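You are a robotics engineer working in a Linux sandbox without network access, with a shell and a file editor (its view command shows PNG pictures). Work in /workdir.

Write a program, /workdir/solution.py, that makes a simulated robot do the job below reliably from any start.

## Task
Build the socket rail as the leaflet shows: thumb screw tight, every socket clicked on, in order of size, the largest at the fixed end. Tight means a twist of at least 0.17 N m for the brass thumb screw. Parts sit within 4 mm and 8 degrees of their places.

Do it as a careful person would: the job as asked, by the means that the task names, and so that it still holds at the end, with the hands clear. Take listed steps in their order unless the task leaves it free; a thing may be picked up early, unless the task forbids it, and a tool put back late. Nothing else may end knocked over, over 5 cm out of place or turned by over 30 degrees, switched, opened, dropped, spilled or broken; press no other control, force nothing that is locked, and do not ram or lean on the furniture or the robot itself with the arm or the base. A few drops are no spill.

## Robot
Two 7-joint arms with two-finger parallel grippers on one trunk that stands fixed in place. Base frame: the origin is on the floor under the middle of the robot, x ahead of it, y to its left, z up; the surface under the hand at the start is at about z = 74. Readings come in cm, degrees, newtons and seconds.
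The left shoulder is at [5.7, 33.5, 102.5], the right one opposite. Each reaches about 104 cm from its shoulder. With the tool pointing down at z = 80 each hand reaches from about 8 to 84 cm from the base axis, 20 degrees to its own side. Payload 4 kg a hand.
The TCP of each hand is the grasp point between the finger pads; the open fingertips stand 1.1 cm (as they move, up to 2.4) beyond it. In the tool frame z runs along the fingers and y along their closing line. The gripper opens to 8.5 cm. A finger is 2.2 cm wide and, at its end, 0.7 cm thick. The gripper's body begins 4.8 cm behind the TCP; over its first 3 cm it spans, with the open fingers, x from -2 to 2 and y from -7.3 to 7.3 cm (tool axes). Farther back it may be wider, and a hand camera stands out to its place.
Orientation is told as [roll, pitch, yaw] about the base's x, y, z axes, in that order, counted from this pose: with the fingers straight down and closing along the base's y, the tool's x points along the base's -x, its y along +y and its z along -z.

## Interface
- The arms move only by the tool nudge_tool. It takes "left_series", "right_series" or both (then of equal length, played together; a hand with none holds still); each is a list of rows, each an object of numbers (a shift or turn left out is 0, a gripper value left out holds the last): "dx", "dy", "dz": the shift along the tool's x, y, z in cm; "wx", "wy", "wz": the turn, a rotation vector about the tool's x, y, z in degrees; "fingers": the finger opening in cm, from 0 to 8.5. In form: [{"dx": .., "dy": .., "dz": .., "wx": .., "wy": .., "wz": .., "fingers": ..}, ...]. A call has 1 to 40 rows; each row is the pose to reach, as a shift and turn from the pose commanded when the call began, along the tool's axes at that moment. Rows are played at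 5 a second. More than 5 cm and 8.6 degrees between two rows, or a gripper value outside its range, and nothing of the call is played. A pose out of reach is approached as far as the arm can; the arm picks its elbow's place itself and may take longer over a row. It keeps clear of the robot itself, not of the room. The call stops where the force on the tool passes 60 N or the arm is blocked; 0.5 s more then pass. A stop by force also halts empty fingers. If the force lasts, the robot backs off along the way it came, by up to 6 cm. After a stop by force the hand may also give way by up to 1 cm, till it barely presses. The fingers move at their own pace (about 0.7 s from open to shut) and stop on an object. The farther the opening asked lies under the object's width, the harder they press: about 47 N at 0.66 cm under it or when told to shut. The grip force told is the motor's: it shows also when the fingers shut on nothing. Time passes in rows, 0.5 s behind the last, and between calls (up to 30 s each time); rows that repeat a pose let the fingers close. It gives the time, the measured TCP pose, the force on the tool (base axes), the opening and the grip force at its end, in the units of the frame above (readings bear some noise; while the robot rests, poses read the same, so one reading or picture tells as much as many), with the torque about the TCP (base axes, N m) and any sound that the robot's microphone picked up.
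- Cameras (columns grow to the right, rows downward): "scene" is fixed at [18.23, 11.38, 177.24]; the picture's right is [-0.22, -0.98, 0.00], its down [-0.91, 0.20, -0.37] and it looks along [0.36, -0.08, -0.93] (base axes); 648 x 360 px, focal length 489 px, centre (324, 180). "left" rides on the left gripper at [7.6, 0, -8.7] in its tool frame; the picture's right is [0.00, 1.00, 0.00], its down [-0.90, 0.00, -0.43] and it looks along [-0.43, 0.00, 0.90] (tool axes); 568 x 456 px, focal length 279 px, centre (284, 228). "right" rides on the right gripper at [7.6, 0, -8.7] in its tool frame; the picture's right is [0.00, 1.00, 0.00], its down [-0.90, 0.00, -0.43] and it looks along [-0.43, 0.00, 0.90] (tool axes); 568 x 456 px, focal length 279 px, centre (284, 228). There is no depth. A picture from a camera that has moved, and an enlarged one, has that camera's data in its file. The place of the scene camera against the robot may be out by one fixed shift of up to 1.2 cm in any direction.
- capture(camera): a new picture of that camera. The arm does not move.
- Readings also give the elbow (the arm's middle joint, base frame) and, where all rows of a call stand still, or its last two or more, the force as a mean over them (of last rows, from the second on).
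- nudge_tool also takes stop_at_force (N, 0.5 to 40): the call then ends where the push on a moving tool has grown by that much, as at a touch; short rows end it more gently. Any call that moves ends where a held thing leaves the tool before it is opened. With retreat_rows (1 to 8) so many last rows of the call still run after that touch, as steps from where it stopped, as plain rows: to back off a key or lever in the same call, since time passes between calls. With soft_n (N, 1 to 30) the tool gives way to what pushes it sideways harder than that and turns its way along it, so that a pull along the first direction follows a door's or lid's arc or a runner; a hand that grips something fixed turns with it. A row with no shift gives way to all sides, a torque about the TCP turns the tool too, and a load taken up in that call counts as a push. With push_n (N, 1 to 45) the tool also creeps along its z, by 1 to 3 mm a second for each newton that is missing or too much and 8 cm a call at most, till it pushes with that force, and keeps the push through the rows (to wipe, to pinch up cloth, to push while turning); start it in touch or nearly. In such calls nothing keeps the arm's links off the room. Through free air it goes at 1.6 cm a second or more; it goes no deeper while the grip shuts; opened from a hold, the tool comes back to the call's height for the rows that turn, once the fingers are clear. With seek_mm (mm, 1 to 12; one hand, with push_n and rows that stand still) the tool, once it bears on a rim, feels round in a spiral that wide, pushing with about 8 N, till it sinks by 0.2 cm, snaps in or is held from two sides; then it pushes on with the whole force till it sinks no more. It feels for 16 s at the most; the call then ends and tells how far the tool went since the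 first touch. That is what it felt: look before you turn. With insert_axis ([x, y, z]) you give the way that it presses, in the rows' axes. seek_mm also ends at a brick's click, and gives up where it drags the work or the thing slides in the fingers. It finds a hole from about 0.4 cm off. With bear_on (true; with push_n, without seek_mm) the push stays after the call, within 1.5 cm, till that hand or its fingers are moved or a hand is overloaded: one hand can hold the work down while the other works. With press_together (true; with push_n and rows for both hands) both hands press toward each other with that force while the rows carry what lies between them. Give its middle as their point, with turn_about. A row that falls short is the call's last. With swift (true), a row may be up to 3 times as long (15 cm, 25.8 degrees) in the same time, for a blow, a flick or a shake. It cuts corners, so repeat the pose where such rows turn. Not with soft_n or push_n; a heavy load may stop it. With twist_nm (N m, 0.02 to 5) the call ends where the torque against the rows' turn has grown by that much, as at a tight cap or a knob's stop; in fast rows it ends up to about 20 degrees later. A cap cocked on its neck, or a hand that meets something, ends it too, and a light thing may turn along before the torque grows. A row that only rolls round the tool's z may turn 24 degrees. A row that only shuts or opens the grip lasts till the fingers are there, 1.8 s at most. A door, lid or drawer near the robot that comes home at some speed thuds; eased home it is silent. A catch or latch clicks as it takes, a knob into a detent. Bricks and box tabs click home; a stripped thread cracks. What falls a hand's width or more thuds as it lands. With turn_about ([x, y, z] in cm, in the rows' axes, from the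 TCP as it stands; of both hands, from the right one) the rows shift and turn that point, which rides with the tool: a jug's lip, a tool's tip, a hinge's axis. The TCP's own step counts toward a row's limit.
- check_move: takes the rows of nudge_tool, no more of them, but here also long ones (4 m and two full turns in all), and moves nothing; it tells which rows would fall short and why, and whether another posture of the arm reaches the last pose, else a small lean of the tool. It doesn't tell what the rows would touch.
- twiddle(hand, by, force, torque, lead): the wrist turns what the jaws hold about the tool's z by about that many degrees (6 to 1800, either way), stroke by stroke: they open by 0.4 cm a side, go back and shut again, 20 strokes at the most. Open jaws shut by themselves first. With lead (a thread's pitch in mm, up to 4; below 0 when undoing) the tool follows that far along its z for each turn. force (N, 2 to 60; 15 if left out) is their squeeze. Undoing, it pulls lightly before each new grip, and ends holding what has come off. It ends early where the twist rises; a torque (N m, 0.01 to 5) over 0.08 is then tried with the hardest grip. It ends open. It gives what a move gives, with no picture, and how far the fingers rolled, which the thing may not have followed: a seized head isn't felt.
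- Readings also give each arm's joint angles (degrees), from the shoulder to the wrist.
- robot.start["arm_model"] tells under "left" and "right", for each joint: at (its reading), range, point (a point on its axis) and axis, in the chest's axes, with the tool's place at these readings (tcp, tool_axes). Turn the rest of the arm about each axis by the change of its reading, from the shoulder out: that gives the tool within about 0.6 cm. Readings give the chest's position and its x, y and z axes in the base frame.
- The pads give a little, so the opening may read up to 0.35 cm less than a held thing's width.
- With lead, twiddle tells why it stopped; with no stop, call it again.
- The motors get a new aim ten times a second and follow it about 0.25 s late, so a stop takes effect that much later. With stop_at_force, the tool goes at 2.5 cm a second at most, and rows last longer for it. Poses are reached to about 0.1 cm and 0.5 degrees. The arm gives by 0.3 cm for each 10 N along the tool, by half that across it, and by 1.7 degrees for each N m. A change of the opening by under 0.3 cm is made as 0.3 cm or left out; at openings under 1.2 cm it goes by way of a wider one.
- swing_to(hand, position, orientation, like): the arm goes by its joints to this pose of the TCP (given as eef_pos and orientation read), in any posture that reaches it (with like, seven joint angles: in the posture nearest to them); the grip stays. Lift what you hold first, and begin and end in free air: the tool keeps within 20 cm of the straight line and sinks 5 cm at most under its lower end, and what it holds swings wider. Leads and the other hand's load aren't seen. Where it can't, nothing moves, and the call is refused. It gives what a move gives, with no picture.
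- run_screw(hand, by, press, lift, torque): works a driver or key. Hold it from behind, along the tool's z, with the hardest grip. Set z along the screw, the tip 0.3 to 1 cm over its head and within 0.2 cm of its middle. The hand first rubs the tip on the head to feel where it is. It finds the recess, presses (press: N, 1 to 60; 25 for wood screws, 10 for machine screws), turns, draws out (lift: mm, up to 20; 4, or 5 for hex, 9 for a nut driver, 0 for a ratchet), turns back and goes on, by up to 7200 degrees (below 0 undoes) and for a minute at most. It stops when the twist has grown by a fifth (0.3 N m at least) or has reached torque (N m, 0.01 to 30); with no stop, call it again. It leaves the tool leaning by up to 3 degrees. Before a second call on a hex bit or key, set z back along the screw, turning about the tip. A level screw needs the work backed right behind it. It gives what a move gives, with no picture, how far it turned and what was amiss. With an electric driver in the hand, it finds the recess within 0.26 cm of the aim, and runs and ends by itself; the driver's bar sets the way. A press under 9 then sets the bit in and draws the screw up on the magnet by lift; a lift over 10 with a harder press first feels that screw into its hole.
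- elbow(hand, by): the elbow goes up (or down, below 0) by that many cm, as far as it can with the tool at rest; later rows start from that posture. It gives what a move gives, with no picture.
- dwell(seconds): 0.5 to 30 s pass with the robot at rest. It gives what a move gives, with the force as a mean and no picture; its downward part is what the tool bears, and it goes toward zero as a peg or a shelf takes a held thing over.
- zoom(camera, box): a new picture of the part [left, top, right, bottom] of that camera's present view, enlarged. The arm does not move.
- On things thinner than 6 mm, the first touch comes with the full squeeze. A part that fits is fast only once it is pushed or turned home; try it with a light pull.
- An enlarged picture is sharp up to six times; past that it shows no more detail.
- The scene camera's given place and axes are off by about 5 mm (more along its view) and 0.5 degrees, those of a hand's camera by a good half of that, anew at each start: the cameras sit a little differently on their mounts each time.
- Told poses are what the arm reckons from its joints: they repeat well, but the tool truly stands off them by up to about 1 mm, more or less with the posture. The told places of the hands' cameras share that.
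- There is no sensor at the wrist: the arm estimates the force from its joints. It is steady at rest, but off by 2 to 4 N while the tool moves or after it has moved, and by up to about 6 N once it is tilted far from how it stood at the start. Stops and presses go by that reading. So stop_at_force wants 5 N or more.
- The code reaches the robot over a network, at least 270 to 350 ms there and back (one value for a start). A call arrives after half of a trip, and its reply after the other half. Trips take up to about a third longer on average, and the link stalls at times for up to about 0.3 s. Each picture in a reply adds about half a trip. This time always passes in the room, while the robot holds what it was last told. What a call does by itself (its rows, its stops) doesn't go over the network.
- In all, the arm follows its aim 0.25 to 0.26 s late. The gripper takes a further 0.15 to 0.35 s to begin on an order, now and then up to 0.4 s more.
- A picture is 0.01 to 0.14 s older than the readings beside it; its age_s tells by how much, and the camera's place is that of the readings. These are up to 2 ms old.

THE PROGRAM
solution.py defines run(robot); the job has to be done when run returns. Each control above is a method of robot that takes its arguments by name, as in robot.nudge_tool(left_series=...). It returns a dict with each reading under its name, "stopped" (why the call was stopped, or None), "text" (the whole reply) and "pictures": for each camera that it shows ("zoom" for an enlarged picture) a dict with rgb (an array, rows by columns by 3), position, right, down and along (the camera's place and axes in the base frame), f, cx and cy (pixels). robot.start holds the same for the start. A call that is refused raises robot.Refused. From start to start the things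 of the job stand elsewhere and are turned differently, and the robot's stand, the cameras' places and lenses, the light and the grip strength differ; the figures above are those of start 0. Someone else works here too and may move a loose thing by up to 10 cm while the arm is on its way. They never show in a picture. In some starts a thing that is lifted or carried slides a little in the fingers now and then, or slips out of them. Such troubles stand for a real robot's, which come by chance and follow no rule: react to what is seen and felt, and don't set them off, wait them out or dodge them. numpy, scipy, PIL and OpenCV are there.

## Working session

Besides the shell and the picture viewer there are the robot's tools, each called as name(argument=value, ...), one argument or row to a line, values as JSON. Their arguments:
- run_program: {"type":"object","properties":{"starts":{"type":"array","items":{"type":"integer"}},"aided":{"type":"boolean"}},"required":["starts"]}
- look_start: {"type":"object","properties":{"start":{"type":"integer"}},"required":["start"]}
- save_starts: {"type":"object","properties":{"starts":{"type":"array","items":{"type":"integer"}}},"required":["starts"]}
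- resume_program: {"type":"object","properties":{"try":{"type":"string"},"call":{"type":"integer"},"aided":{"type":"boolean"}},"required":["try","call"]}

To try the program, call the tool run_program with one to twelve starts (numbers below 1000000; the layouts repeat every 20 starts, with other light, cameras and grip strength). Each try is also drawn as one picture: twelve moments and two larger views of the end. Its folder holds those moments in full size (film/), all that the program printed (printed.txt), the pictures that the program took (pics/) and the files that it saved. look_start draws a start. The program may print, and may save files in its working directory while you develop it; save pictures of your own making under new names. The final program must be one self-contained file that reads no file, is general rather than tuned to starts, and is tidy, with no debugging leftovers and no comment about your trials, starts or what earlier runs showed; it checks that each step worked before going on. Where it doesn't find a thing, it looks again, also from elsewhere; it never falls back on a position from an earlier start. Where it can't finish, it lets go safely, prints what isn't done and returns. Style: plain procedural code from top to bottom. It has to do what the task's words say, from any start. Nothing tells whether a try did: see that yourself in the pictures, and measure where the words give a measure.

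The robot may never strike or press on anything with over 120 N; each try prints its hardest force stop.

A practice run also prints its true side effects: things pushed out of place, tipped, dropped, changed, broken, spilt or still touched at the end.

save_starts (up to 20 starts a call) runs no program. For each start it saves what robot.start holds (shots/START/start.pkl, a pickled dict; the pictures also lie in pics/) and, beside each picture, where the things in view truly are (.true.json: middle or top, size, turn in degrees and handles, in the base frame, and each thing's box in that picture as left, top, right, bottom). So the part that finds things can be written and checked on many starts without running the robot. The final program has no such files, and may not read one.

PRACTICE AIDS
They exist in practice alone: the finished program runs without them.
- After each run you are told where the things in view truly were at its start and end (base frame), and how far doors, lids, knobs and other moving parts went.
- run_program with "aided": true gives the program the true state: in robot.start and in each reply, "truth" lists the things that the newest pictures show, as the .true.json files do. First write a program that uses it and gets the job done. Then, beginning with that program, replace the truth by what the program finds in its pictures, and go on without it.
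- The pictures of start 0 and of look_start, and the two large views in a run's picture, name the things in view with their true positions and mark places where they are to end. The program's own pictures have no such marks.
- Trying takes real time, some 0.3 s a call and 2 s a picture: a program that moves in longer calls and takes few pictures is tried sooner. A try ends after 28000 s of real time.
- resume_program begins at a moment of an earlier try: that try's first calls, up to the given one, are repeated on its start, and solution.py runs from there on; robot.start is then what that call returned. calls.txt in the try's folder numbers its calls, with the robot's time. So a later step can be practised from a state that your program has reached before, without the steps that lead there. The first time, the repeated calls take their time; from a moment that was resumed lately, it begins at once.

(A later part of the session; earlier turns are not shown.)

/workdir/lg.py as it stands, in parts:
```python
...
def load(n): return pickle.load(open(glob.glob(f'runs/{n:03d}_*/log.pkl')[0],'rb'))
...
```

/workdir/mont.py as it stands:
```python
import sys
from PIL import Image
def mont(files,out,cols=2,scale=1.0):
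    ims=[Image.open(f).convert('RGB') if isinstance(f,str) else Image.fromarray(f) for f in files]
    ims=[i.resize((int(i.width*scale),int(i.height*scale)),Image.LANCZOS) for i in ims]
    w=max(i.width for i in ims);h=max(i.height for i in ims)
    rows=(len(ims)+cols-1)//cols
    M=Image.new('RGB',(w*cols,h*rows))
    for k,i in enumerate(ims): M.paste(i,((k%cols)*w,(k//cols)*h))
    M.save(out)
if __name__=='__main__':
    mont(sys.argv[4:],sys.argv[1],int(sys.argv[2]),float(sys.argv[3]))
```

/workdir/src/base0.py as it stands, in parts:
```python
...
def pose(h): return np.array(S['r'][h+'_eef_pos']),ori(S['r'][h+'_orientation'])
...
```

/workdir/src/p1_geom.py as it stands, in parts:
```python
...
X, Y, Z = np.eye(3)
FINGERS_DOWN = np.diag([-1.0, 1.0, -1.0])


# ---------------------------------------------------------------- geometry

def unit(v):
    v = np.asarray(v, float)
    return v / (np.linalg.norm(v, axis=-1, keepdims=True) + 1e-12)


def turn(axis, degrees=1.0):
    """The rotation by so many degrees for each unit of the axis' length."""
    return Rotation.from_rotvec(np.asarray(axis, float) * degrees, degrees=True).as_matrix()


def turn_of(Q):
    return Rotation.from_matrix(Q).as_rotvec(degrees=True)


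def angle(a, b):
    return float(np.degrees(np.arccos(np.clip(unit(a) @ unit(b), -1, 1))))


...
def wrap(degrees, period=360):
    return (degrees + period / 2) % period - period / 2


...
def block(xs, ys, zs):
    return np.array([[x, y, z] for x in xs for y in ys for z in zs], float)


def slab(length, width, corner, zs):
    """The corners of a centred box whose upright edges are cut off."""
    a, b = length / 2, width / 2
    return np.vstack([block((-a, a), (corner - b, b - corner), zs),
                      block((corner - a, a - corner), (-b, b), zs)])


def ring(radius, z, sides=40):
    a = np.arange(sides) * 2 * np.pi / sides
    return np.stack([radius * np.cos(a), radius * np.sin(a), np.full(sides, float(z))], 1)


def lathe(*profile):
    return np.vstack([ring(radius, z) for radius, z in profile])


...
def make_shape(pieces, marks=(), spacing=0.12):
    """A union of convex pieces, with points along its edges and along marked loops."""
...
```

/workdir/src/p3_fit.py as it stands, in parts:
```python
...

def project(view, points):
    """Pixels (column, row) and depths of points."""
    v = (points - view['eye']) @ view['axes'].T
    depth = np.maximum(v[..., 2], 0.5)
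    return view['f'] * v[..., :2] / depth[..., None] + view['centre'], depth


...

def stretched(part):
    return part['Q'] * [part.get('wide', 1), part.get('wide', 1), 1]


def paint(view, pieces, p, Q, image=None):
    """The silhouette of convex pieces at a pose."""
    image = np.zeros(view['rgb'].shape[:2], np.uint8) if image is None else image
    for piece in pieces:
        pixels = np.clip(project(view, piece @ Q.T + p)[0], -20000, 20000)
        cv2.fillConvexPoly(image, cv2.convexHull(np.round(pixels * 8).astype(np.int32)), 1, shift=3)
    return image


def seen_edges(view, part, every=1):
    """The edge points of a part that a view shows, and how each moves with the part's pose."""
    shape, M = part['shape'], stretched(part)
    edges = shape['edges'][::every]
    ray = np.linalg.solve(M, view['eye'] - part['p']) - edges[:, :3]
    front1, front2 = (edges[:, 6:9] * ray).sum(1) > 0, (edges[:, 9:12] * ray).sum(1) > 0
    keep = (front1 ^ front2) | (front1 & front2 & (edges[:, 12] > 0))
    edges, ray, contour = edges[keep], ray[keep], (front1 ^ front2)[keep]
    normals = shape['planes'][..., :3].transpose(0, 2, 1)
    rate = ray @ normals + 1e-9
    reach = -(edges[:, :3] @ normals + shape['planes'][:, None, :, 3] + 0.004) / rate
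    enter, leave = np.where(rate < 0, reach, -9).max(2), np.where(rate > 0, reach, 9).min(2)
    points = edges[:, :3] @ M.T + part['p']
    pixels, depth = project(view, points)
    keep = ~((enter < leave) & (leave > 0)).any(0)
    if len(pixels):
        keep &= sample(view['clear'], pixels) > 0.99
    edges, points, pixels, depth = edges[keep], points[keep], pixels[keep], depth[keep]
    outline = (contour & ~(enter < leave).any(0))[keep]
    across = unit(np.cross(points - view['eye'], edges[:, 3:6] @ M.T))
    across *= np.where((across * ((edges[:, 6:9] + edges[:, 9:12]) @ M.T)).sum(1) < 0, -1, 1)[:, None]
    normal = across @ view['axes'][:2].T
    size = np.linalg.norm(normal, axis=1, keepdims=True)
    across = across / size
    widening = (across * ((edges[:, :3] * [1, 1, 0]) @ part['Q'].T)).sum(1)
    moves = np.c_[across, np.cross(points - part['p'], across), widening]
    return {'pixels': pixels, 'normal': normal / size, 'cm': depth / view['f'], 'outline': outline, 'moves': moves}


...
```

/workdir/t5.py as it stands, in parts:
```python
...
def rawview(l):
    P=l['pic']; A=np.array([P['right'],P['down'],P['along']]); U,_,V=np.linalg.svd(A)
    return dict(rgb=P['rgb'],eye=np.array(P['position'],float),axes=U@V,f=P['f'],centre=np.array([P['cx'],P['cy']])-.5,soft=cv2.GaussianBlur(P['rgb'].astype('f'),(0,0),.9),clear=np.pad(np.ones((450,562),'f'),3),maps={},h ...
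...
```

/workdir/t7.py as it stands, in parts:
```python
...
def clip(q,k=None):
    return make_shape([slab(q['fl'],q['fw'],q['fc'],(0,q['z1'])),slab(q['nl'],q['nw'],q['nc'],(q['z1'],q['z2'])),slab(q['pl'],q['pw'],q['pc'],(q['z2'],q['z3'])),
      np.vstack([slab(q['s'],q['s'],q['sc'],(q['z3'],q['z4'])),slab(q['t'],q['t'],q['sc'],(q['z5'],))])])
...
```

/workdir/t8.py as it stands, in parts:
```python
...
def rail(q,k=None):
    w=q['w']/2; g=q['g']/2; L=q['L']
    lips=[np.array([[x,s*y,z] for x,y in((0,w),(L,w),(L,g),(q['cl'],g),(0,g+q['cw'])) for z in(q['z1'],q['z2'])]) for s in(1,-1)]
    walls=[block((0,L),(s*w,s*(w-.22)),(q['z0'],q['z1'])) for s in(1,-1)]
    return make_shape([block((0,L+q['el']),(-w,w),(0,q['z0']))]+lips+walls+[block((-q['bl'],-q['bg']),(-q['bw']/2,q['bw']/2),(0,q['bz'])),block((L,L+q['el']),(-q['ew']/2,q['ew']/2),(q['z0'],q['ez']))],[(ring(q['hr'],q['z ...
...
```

View /workdir/runs/010_start0/film.png

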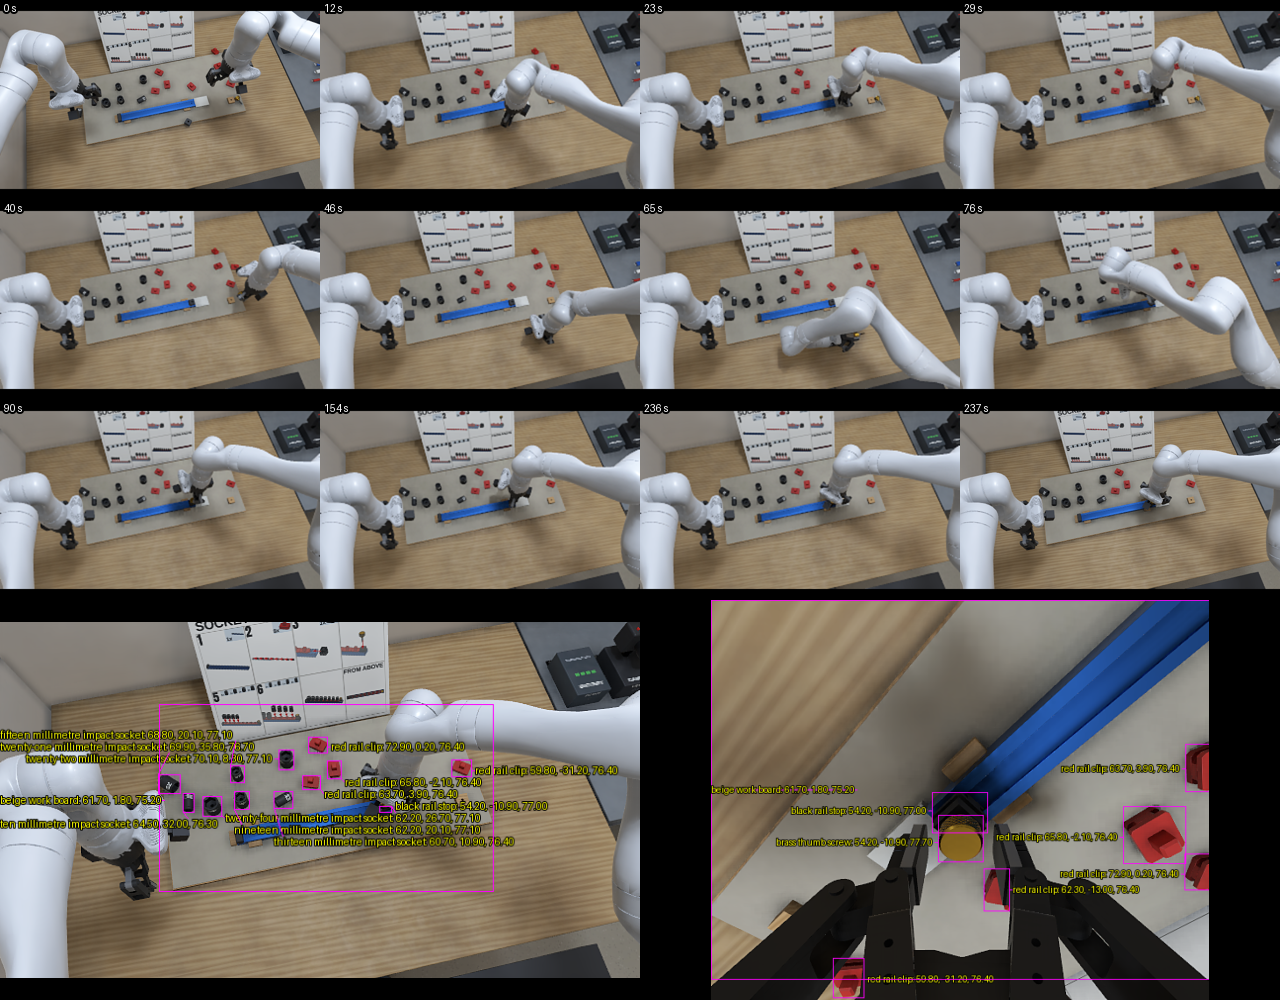

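```bash
cd /workdir; cat > src/p2_shapes.py <<'E'
# ---------------------------------------------------------------- the kit and its bench
# A part's origin is the middle of its underside, and its z points up when it is mounted.
# The rail's origin is its open end on the board, and its x points to the fixed end.

COUNTS = {'clip': 8, 'stop': 1, 'screw': 1, 'socket': 8}
COLOURS = {'clip': 'red', 'stop': 'dark', 'screw': 'brass', 'socket': 'dark'}
HEIGHTS = {'clip': 2.5, 'stop': 2.2, 'screw': 4.4, 'socket': 3.8}
CLIP_LENGTH, PLATE_TOP, SOCKET_RADIUS = 3.8, 1.2, 1.4
RAIL_LENGTH, RAIL_FLOOR, THREAD_AT, THREAD_DEPTH = 33.4, 0.7, 1.45, 0.4
BOARD_THICKNESS, BOARD_HEIGHT = 1.2, 75.2


def runner(length):
    """Foot, neck and plate of a part that slides in the rail."""
    return [slab(min(length, 3.7), 2.48, 0.2, (0, 0.43)),
            slab(min(length, 3.75), 1.2, 0, (0.43, 0.83)), slab(length, 2.8, 0.24, (0.83, PLATE_TOP))]


STUD = np.vstack([slab(1.24, 1.24, 0, (PLATE_TOP, 2.32)), slab(0.92, 0.92, 0, (2.5,))])
SCREW_HEAD = [lathe((0.65, 2.6), (0.65, 3.2)), lathe((1.22, 3.2), (1.22, 4.29), (1.11, 4.4))]
SHAPES = {
    'clip': make_shape(runner(CLIP_LENGTH) + [STUD]),
    'stop': make_shape(runner(2.7) + [slab(2.2, 2.4, 0, (PLATE_TOP, 2.2))], [(ring(0.385, 2.2, 20), Z)]),
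    'screw': make_shape([lathe((0.23, 0), (0.29, 0.06), (0.29, 2.6))] + SCREW_HEAD),
    'screw head': make_shape(SCREW_HEAD),
    'socket': make_shape([lathe((SOCKET_RADIUS - 0.1, 0), (SOCKET_RADIUS, 0.1),
                                (SOCKET_RADIUS, 3.7), (SOCKET_RADIUS - 0.1, 3.8))]),
}

LIPS = [np.array([[x, side * y, z] for z in (1.22, 1.43)
                  for x, y in ((0, 1.7), (RAIL_LENGTH, 1.7), (RAIL_LENGTH, 0.85), (0.5, 0.85), (0, 1.03))])
        for side in (1, -1)]
WALLS = [block((0, RAIL_LENGTH), (side * 1.7, side * 1.48), (RAIL_FLOOR, 1.22)) for side in (1, -1)]
PROFILE = [block((0, RAIL_LENGTH + 1.6), (-1.7, 1.7), (0, RAIL_FLOOR))] + WALLS + LIPS
END_CAP = block((RAIL_LENGTH, RAIL_LENGTH + 1.6), (-1.7, 1.7), (RAIL_FLOOR, 2.3))
LOADING_BLOCK = block((-6.2, -0.04), (-2.2, 2.2), (0, RAIL_FLOOR))
SHAPES['rail'] = make_shape(PROFILE + [END_CAP, LOADING_BLOCK],
                            [(ring(0.3, RAIL_FLOOR, 16) + THREAD_AT * X, Z)], spacing=0.25)

NEST = [block(xs, (side * 1.75, side * 2.85), (0, 1.0)) for xs in ((2.3, 5.6), (29.5, 32.8)) for side in (1, -1)]
NEST.append(block((35.0, 36.3), (-1.6, 1.6), (0, 1.0)))
HOLDER = block((-17.95, -14.95), (0.65, 3.65), (0, 1.3))
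BOARD = block((-21.7, 49.9), (-23.2, 8.4), (-BOARD_THICKNESS, 0))
TABLE = block((-45.7, 74.3), (-43.8, 34.2), (-BOARD_THICKNESS - 1, -BOARD_THICKNESS))
LEAFLET = [block((-6.9, 35.5), (-23.6 - 0.2 * z, -40), (-BOARD_THICKNESS, z + 4)) for z in range(0, 25, 4)]
SIDE_WALL = block((74.5, 110), (-70, 70), (-BOARD_THICKNESS, 120))


def fingertip(opening):
    """How far the fingertips stand beyond the TCP."""
    return np.sqrt(5.7 ** 2 - (opening / 2 - 0.55) ** 2) - 3.27


def gripper_pieces(opening):
    """The fingers and their linkage, in the tool's axes."""
    tip, y = fingertip(opening), opening / 2
    pieces = []
    for side in (1, -1):
        for sections in (((0.81, y, y + 0.66, tip), (1.1, y, y + 0.66, tip - 0.29)),
                         ((1.1, y, y + 0.66, tip - 0.29), (1.1, y, y + 0.66, tip - 3.75)),
                         ((0.75, y + 0.66, y + 0.9, tip - 0.5), (0.75, y + 0.66, y + 1.35, tip - 3.75)),
                         ((1.35, y, y + 1.4, tip - 3.5), (1.95, y / 2, y + 2.9, tip - 4.6)),
                         ((1.95, y / 2, y + 2.9, tip - 4.6), (1.95, 0, 7.3, -7.3))):
            pieces.append(np.vstack([block((-x, x), (side * a, side * b), (z,)) for x, a, b, z in sections]))
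    return pieces + [block((-2, 2), (-3.7, 3.7), (-4.8, -10))]


WRIST_PIECES = [block((-2, 2), (-7.3, 7.3), (-7.3, -9.5)), block((-5.2, -2), (-1.5, 1.5), (-8.3, -12)),
                block((2, 9.6), (-1.6, 1.6), (-8.2, -11.6)), block((0, 8), (-4.5, 4.5), (-13.3, -16.7)),
                block((-4.2, 4.2), (-4.2, 4.2), (-10, -28))]


def pad_shape(opening):
    a = np.linspace(0, np.pi / 2, 7)
    tip = fingertip(opening) - 0.01
    outline = [(side * (0.61 + 0.49 * np.cos(t)), tip - 0.49 + 0.49 * np.sin(t)) for side in (1, -1) for t in a]
    outline += [(side * 1.1, tip - 3.75) for side in (1, -1)]
    return make_shape([np.array([[x, side * (opening / 2 + y), z] for x, z in outline for y in (0, 0.66)])
                       for side in (1, -1)])


def stretched(part):
    return part['Q'] * [part.get('wide', 1), part.get('wide', 1), 1]


def placed(part, points):
    return np.asarray(points, float) @ stretched(part).T + part['p']


def pieces_of(part):
    return [placed(part, piece) for piece in part['shape']['pieces']]


def middle(part):
    return placed(part, Z * (3.6 if part['kind'] == 'screw' else HEIGHTS[part['kind']] / 2))


def new_part(kind, centre, Q, wide=1.0):
    part = {'kind': kind, 'colour': COLOURS[kind], 'shape': SHAPES[kind], 'p': np.zeros(3), 'Q': Q, 'wide': wide}
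    return dict(part, p=centre - middle(part))


def tilt_of(part):
    return angle(part['Q'][:, 2], Z)


E
python3 - <<'E'
s=open('/workdir/src/p3_fit.py').read()
s=s.replace('''def stretched(part):
    return part['Q'] * [part.get('wide', 1), part.get('wide', 1), 1]


''','')
s=s.replace('''def paint(view, pieces, p, Q, image=None):
    """The silhouette of convex pieces at a pose."""
    image = np.zeros(view['rgb'].shape[:2], np.uint8) if image is None else image
    for piece in pieces:
        pixels = np.clip(project(view, piece @ Q.T + p)[0], -20000, 20000)
        cv2.fillConvexPoly(image, cv2.convexHull(np.round(pixels * 8).astype(np.int32)), 1, shift=3)
    return image
''','''def silhouette(view, pieces, margin=0.0):
    """The pixels that convex pieces cover, with a margin in cm."""
    image = np.zeros(view['rgb'].shape[:2], np.uint8)
    for piece in pieces:
        ahead = (piece - view['eye']) @ view['axes'][2] - 1.0
        crossings = [a + (b - a) * da / (da - db) for a, da in zip(piece[ahead < 0], ahead[ahead < 0])
                     for b, db in zip(piece[ahead > 0], ahead[ahead > 0])]
        if (ahead > 0).any():
            pixels, depth = project(view, np.vstack([piece[ahead > 0]] + crossings))
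            outline = cv2.convexHull(np.round(pixels * 8).astype(np.int32))
            cv2.fillConvexPoly(image, outline, 1, shift=3)
            if margin:
                cv2.polylines(image, [outline], True, 1, 1 + int(2 * margin * view['f'] / depth.mean()), shift=3)
    return image > 0
''')
open('/workdir/src/p3_fit.py','w').write(s)
E
cat > dev.py <<'E'
import pickle,glob,json,time,os,sys
for f in sorted(glob.glob('/workdir/src/p[0-9]*.py')): exec(compile(open(f).read(),f,'exec'))
from mont import mont
np.set_printoptions(precision=2,suppress=True,linewidth=170)
def overlay(v,parts,k=1,gam=.7,wire=()):
    im=cv2.resize((255*(v['rgb']/255.)**gam).astype('uint8'),None,fx=k,fy=k,interpolation=cv2.INTER_CUBIC)
    for pt in (parts if isinstance(parts,list) else [parts]):
        s=seen_edges(v,pt)
        for u,o in zip(s['pixels'],s['outline']): cv2.circle(im,tuple(np.round(((u+.5)*k-.5)*8).astype(int)),6,(0,255,0) if o else (0,200,255),-1,cv2.LINE_AA,3)
    for pc in wire:
        m=cv2.resize(silhouette(v,[pc]).astype('uint8'),None,fx=k,fy=k,interpolation=0); cv2.drawContours(im,cv2.findContours(m,cv2.RETR_LIST,1)[0],-1,(255,0,255),1)
    return im
def truth_of(s):
    T={}
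    for f in glob.glob(f'/workdir/shots/{s%20}/pics/*.true.json'):
        for t in json.load(open(f))['things']: T[tuple(t['centre'])]=t
    return list(T.values())
E
cat > t11.py <<'E'
exec(open('dev.py').read())
from t5 import rawview
ims=[]
for s in range(10):
    L=pickle.load(open(f'runs/007_start{s}/log.pkl','rb'))
    for i in (2,9):
        v=rawview(L[i]); im=v['soft']; r,g,b=im.transpose(2,0,1)
        wood=(r>1.25*b)&(r<1.5*g)&(g>60); board=(abs(r-g)<.12*g)&(abs(g-b)<.2*g)&(g>70); board[:,:150]=0; board[:,400:]=0; board[280:]=0
        red=(r>1.6*g)&(r>80)&(g<1.3*b)
        print(s,i,'wood',np.median(im[wood],0).round(),'board',np.median(im[board],0).round(),'red',np.median(im[red],0).round(),'grip',np.median(im[425:450,250:320],(0,1)).round(), 'sat',np.percentile(((g-b)/(r+10))[wood],[50,99]))
E
python3 t11.py
```

```text
0 2 wood [155. 134. 104.] board [153. 152. 144.] red [174.  88.  92.] grip [33. 32. 30.] sat [0.186 0.212]
0 9 wood [137. 120.  94.] board [127. 126. 119.] red [127.  54.  55.] grip [29. 29. 28.] sat [0.178 0.203]
1 2 wood [124. 102.  81.] board [127. 121. 119.] red [143.  71.  77.] grip [66. 61. 61.] sat [0.161 0.187]
1 9 wood [155. 132. 107.] board [145. 140. 139.] red [134.  55.  58.] grip [33. 31. 32.] sat [0.149 0.175]
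2 2 wood [130. 114.  92.] board [131. 131. 131.] red [140.  60.  65.] grip [30. 30. 31.] sat [0.155 0.186]
2 9 wood [179. 148. 115.] board [167. 156. 147.] red [165.  62.  62.] grip [36. 32. 31.] sat [0.172 0.197]
3 2 wood [131. 109.  81.] board [132. 126. 115.] red [136.  73.  70.] grip [30. 28. 26.] sat [0.203 0.228]
3 9 wood [167. 138. 105.] board [157. 145. 129.] red [151.  57.  53.] grip [102. 103. 105.] sat [0.199 0.228]
4 2 wood [111.  95.  75.] board [108. 107. 104.] red [121.  57.  63.] grip [23. 22. 21.] sat [0.168 0.2  ]
4 9 wood [140. 118.  96.] board [129. 124. 121.] red [125.  50.  53.] grip [28. 27. 27.] sat [0.148 0.174]
5 2 wood [163. 134. 104.] board [169. 158. 153.] red [192.  99. 105.] grip [39. 35. 35.] sat [0.172 0.197]
5 9 wood [166. 142. 111.] board [154. 148. 141.] red [149.  61.  62.] grip [ 80.  95. 107.] sat [0.172 0.199]
6 2 wood [119.  98.  72.] board [117. 111.  99.] red [128.  68.  65.] grip [27. 25. 22.] sat [0.206 0.236]
6 9 wood [115.  98.  77.] board [104. 100.  94.] red [101.  36.  36.] grip [27. 25. 25.] sat [0.169 0.2  ]
7 2 wood [145. 127. 101.] board [144. 144. 140.] red [161.  74.  79.] grip [33. 32. 32.] sat [0.164 0.189]
7 9 wood [154. 120.  95.] board [158. 142. 133.] red [144.  53.  52.] grip [109. 104. 112.] sat [0.167 0.192]
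8 2 wood [119.  98.  76.] board [120. 115. 109.] red [128.  56.  59.] grip [121. 114. 111.] sat [0.176 0.199]
8 9 wood [147. 121.  94.] board [144. 134. 127.] red [139.  53.  53.] grip [27. 24. 23.] sat [0.169 0.193]
9 2 wood [143. 115.  91.] board [147. 136. 131.] red [156.  72.  77.] grip [147. 134. 133.] sat [0.161 0.186]
9 9 wood [132. 122. 103.] board [125. 130. 132.] red [125.  53.  60.] grip [ 74.  87. 111.] sat [0.131 0.157]
```

```bash
cd /workdir; git init -q . 2>/dev/null; mv src/p3_fit.py src/p5_fit.py
python3 - <<'E'
s=open('/workdir/src/p1_geom.py').read()
s=s.replace('''FINGERS_DOWN = np.diag([-1.0, 1.0, -1.0])
''','''FINGERS_DOWN = np.diag([-1.0, 1.0, -1.0])
HANDS = ('left', 'right')
SIDE = {'left': 1, 'right': -1}
world = {}


class Setback(Exception):
    """A step did not work out."""
''')
open('/workdir/src/p1_geom.py','w').write(s)
E
cat > src/p3_arm.py <<'E'
# ---------------------------------------------------------------- the arms

def make_arm(start, hand):
    model = start['arm_model'][hand]
    chest, origin = np.array(start['chest axes'], float).T, np.array(start['chest position'])
    return {'at': np.array(model['at']), 'range': np.array(model['range']),
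            'axis': unit(model['axis'] @ chest.T), 'point': model['point'] @ chest.T + origin,
            'tcp': chest @ model['tcp'] + origin, 'Q': turn(turn_of(chest @ np.array(model['tool_axes']).T))}


def forward(hand, q):
    """For rows of joint angles: the tool's poses, and the joints' places and axes."""
    arm = world['arms'][hand]
    change = np.atleast_2d(q) - arm['at']
    R, shift = np.tile(np.eye(3), (len(change), 1, 1)), 0
    places, axes = [], []
    for j in range(7):
        places.append(R @ arm['point'][j] + shift)
        axes.append(R @ arm['axis'][j])
        R = R @ turn(change[:, j, None] * arm['axis'][j])
        shift = places[-1] - R @ arm['point'][j]
    return R @ arm['tcp'] + shift, R @ arm['Q'], np.stack(places, 1), np.stack(axes, 1)


def inverse(hand, p, Q, q):
    """Joint angles near q that reach the poses, and which of them are usable."""
    q, freedom = np.array(q, float), np.array([1, 1, 0.05, 1, 1, 1, 1])
    for _ in range(12):
        now, R, places, axes = forward(hand, q)
        error = np.c_[(p - now) / 30, np.radians(turn_of(Q @ R.transpose(0, 2, 1)))]
        if np.abs(error).max() < 1e-4:
            break
        J = np.concatenate([np.cross(axes, now[:, None] - places) / 30, axes], 2) * freedom[:, None]
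        step = (J @ np.linalg.solve(J.transpose(0, 2, 1) @ J + 1e-4 * np.eye(6), error[..., None]))[..., 0] * freedom
        q += np.degrees(step / np.maximum(1, np.abs(step).max(1, keepdims=True) / 0.4))
    low, high = world['arms'][hand]['range'].T
    return q, (np.abs(error).max(1) < 2e-3) & (q > low + 4).all(1) & (q < high - 4).all(1) & (q[:, 3] > 12)


def postures(hand, p, Q, swivel=0.0):
    """Elbow-up joint angles for the poses, the elbow swung inward by swivel, and which are usable."""
    tcp, upright, places, axes = (v[0] for v in forward(hand, np.zeros(7)))
    upper, fore, tool_length = np.diff([places[1, 2], places[3, 2], places[5, 2], tcp[2]])
    wrist = p - tool_length * Q[:, :, 2] - places[1]
    span, along = np.minimum(np.linalg.norm(wrist, axis=1, keepdims=True), upper + fore - 0.1), unit(wrist)
    up = unit(Z - along[:, 2:] * along)
    swivel = np.radians(SIDE[hand] * swivel)
    foot = (upper ** 2 - fore ** 2 + span ** 2) / (2 * span)
    rise = np.sqrt(np.maximum(upper ** 2 - foot ** 2, 1e-4))
    z = unit(foot * along + rise * (np.cos(swivel) * up + np.sin(swivel) * np.cross(along, up)))
    forearm = unit(span * along - upper * z)
    y = unit(np.cross(z, forearm))
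    shoulder = np.stack([np.cross(y, z), y, z], 2)
    bend = np.degrees(np.arccos(np.clip((z * forearm).sum(1), -1, 1)))
    rest = (shoulder @ turn(bend[:, None] * Y)).transpose(0, 2, 1) @ Q @ upright.T
    q = np.c_[Rotation.from_matrix(shoulder).as_euler('ZYZ', degrees=True), bend,
              Rotation.from_matrix(rest).as_euler('ZYZ', degrees=True)]
    flipped = np.abs(q[:, 4]) > 115
    q[flipped, 4:] = q[flipped, 4:] * [1, -1, 1] + [180, 0, 180]
    q, usable = inverse(hand, p, Q, wrap(q * np.sign(axes.sum(1))))
    return q, usable & (np.abs(q[:, 5]) > 12) & (np.abs(q[:, 5]) < 110) & (np.abs(q[:, 6]) < 165)


def command(name, **arguments):
    try:
        reply = getattr(world['robot'], name)(**arguments)
    except world['robot'].Refused as refusal:
        raise Setback(f'{name} was refused: {refusal}')
    if 'left_eef_pos' in reply:
        world['reading'] = reply
    return reply


def reading(hand, name):
    return np.array(world['reading'][f'{hand}_{name}'], float)


def tool(hand):
    Q = Rotation.from_euler('xyz', reading(hand, 'orientation'), degrees=True).as_matrix()
    return reading(hand, 'eef_pos'), Q @ FINGERS_DOWN


def nudge(hand, p, Q=None, step=3.0, **options):
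    """Moves the tool along a straight line."""
    here, axes = tool(hand)
    way = np.r_[(p - here) @ axes, np.zeros(3) if Q is None else turn_of(axes.T @ Q)]
    count = int(min(39, max(np.linalg.norm(way[:3]) / step, np.linalg.norm(way[3:]) / 7))) + 1
    rows = [dict(zip(('dx', 'dy', 'dz', 'wx', 'wy', 'wz'), (way * (k + 1) / count).tolist())) for k in range(count)]
    return command('nudge_tool', **{hand + '_series': rows}, **options)


def settle(hand, p, Q):
    """Brings the tool exactly to a pose in free air."""
    for _ in range(3):
        here, axes = tool(hand)
        if np.linalg.norm(p - here) > 0.05 or np.linalg.norm(turn_of(axes.T @ Q)) > 0.5:
            nudge(hand, p, Q, stop_at_force=15)
    if np.linalg.norm(p - tool(hand)[0]) > 0.3:
        raise Setback('the hand did not reach its pose')


def set_fingers(hand, opening):
    command('nudge_tool', **{hand + '_series': [{'fingers': float(np.clip(opening, 0, 8.5))}]})
    return float(reading(hand, 'grip_width'))


def swing(hand, p, Q, q):
    orientation = Rotation.from_matrix(Q @ FINGERS_DOWN).as_euler('xyz', degrees=True)
    reply = command('swing_to', hand=hand, position=p.tolist(), orientation=orientation.tolist(), like=q.tolist())
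    if np.linalg.norm(p - tool(hand)[0]) > 1.0:
        raise Setback(f'the {hand} arm fell short: {reply["stopped"]}')


E
cat > src/p4_view.py <<'E'
# ---------------------------------------------------------------- pictures

MOUNT = np.array([7.644, 0, -8.707])
MOUNT_AXES = unit([[0, 1, 0], [-0.903, 0, -0.43], [-0.43, 0, 0.903]])


def make_view(hand, picture):
    """A picture of a hand's camera, with the camera's pose corrected by its calibration."""
    told = turn(turn_of(np.array([picture['right'], picture['down'], picture['along']])))
    Q = told.T @ MOUNT_AXES
    p = picture['position'] - Q @ MOUNT
    pads = world['pads'][hand]
    view = {'rgb': picture['rgb'], 'f': picture['f'], 'centre': np.array([picture['cx'], picture['cy']]) - 0.5,
            'eye': p + Q @ pads['Q'].T @ (MOUNT - pads['p']), 'axes': MOUNT_AXES @ pads['Q'] @ Q.T, 'tool': (p, Q),
            'soft': cv2.GaussianBlur(picture['rgb'].astype(np.float32), (0, 0), 0.9), 'maps': {}}
    gripper = [piece @ Q.T + p for piece in gripper_pieces(reading(hand, 'grip_width'))]
    clear = ~silhouette(view, gripper[:3] + gripper[5:8], 0.06) & ~silhouette(view, gripper[3:5] + gripper[8:], 0.3)
    view['clear'] = np.pad(clear[3:-3, 3:-3], 3).astype(np.float32)
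    return view


def wide_view(hand):
    return make_view(hand, command('capture', camera=hand)['pictures'][hand])


def close_view(hand, place, radius):
    """An enlarged picture of what lies within radius of a place."""
    whole = world['robot'].start['pictures'][hand]
    size = np.array(whole['rgb'].shape[1::-1])
    p, Q = tool(hand)
    pixel, depth = project({'eye': p + Q @ MOUNT, 'axes': MOUNT_AXES @ Q.T, 'f': whole['f'],
                            'centre': np.array([whole['cx'], whole['cy']])}, place)
    half = size * np.clip(whole['f'] * radius / depth / size[1], 1 / 12, 1 / 2)
    pixel = np.clip(pixel, half, size - half)
    reply = command('zoom', camera=hand, box=np.r_[pixel - half, pixel + half].tolist())
    return make_view(hand, reply['pictures']['zoom'])


def project(view, points):
    """Pixels (column, row) and depths of points."""
    v = (points - view['eye']) @ view['axes'].T
    depth = np.maximum(v[..., 2], 0.5)
    return view['f'] * v[..., :2] / depth[..., None] + view['centre'], depth


def on_level(view, pixels, z):
    """Where the rays through pixels meet the height z."""
    rays = np.c_[(pixels - view['centre']) / view['f'], np.ones(len(pixels))] @ view['axes']
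    return view['eye'] + rays * ((z - view['eye'][2]) / np.minimum(rays[:, 2], -1e-3))[:, None]


def sample(image, pixels):
    """The image's values at pixels, zero outside it."""
    flat = np.asarray(pixels, np.float32).reshape(-1, 2)
    rows = np.resize(flat, (len(flat) // 256 + 1, 256, 2))
    values = cv2.remap(image, rows, None, cv2.INTER_LINEAR).reshape((-1,) + image.shape[2:])
    return values[:len(flat)].reshape(pixels.shape[:-1] + image.shape[2:])


def silhouette(view, pieces, margin=0.0):
    """The pixels that convex pieces cover, with a margin in cm."""
    image = np.zeros(view['rgb'].shape[:2], np.uint8)
    for piece in pieces:
        ahead = (piece - view['eye']) @ view['axes'][2] - 1.0
        crossings = [a + (b - a) * da / (da - db) for a, da in zip(piece[ahead < 0], ahead[ahead < 0])
                     for b, db in zip(piece[ahead > 0], ahead[ahead > 0])]
        if (ahead > 0).any():
            pixels, depth = project(view, np.vstack([piece[ahead > 0]] + crossings))
            outline = cv2.convexHull(np.round(pixels * 8).astype(np.int32))
            cv2.fillConvexPoly(image, outline, 1, shift=3)
            if margin:
                cv2.polylines(image, [outline], True, 1, 1 + int(2 * margin * view['f'] / depth.mean()), shift=3)
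    return image > 0


def disc(radius):
    return cv2.getStructuringElement(cv2.MORPH_ELLIPSE, (2 * int(round(radius)) + 1,) * 2)


def brightness(view):
    """Each pixel's brightness as a share of the bench's around it."""
    if 'brightness' not in view['maps']:
        level = view['soft'][..., :2].mean(2)
        bench = np.percentile(level[view['clear'] > 0], 65)
        per_cm = view['f'] / max(8.0, view['eye'][2] - BOARD_HEIGHT)
        around = cv2.resize(np.where(view['clear'] > 0, np.minimum(level, bench), 0.8 * bench).astype(np.float32),
                            None, fx=1 / 8, fy=1 / 8, interpolation=cv2.INTER_AREA)
        around = cv2.blur(cv2.morphologyEx(around, cv2.MORPH_CLOSE, disc(per_cm * 3.5 / 8)), (5, 5))
        view['maps']['brightness'] = level / (1 + np.maximum(cv2.resize(around, level.shape[::-1]), 0.7 * bench))
    return view['maps']['brightness']


def colour_mask(view, colour):
    if colour not in view['maps']:
        r, g, b = view['soft'].transpose(2, 0, 1)
        masks = {'red': r - g - np.abs(g - b) > 0.2 * (r + 15), 'blue': b - r > 0.4 * (b + 20),
                 'brass': (g - b > 0.33 * (r + 15)) & (r > 0.9 * g)}
        masks['dark'] = (brightness(view) < 0.56) & ~(masks['red'] | masks['blue'] | masks['brass'])
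        per_cm = view['f'] / max(8.0, view['eye'][2] - BOARD_HEIGHT)
        for name, mask in masks.items():
            mask = cv2.morphologyEx(cv2.medianBlur(mask.astype(np.uint8), 3), cv2.MORPH_CLOSE, disc(0.2 * per_cm))
            _, gaps, stats, _ = cv2.connectedComponentsWithStats(1 - mask, connectivity=4)
            view['maps'][name] = (mask > 0) | (stats[:, cv2.CC_STAT_AREA] < 1.2 * per_cm ** 2)[gaps]
    return view['maps'][colour]


def border_map(view, colour):
    """The distance in pixels to the border of a colour; negative inside."""
    if (colour, 'border') not in view['maps']:
        mask = colour_mask(view, colour).astype(np.uint8)
        outside, inside = (np.minimum(cv2.distanceTransform(m, cv2.DIST_L2, 5), 500) for m in (1 - mask, mask))
        view['maps'][colour, 'border'] = np.where(mask, 0.5 - inside, outside - 0.5).astype(np.float32)
    return view['maps'][colour, 'border']


E
python3 - <<'E'
import re
s=open('/workdir/src/p5_fit.py').read()
a=s.index('def project'); b=s.index('def seen_edges')
s=s[:a]+s[b:]
s=s.replace('''    if len(pixels):
        keep &= sample(view['clear'], pixels) > 0.99
''','''    keep &= sample(view['clear'], pixels) > 0.99
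''')
open('/workdir/src/p5_fit.py','w').write(s.rstrip()+'\n\n\n')
s=open('/workdir/src/p4_view.py').read()
s=s.replace("rows = np.resize(flat, (len(flat) // 256 + 1, 256, 2))","rows = np.pad(flat, ((0, 256 - len(flat) % 256), (0, 0))).reshape(-1, 256, 2)")
open('/workdir/src/p4_view.py','w').write(s)
E
cat >> dev.py <<'E'
class FakeRobot:
    Refused=RuntimeError
def fake(s):
    R=FakeRobot(); R.start=pickle.load(open(f'/workdir/shots/{s%20}/start.pkl','rb'))
    world.clear(); world.update(robot=R,reading=R.start,arms={h:make_arm(R.start,h) for h in HANDS},pads={h:dict(p=np.zeros(3),Q=np.eye(3)) for h in HANDS},parts=[],mounted=[])
def lview(l):
    world['reading']=l['r']; return make_view(l['hand'],l['pic'])
def maskim(v):
    im=(v['rgb']*.6).astype('uint8')
    for c,col in (('red',(255,0,0)),('blue',(0,80,255)),('brass',(255,255,0)),('dark',(0,255,0))):
        m=colour_mask(v,c); im[m]=im[m]//2+np.array(col,'uint8')//2
    im[v['clear']==0]=v['rgb'][v['clear']==0]//2+np.array([60,0,90],'uint8')
    return im
E
cat > t11.py <<'E'
exec(open('dev.py').read())
ims=[]
for s,i in ((1,2),(5,9),(6,1),(4,8)):
    fake(s); L=pickle.load(open(f'runs/007_start{s}/log.pkl','rb')); ims.append(maskim(lview(L[i])))
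for n,idx in ((4,(0,1,4,12)),(9,(0,4,7,8))):
    L=pickle.load(open(glob.glob(f'runs/{n:03d}_*/log.pkl')[0],'rb'))
    ims+=[maskim(lview(L[i])) for i in idx]
mont(ims,'m1.png',4,.8)
E
python3 t11.py
```

```text
(no output)
```

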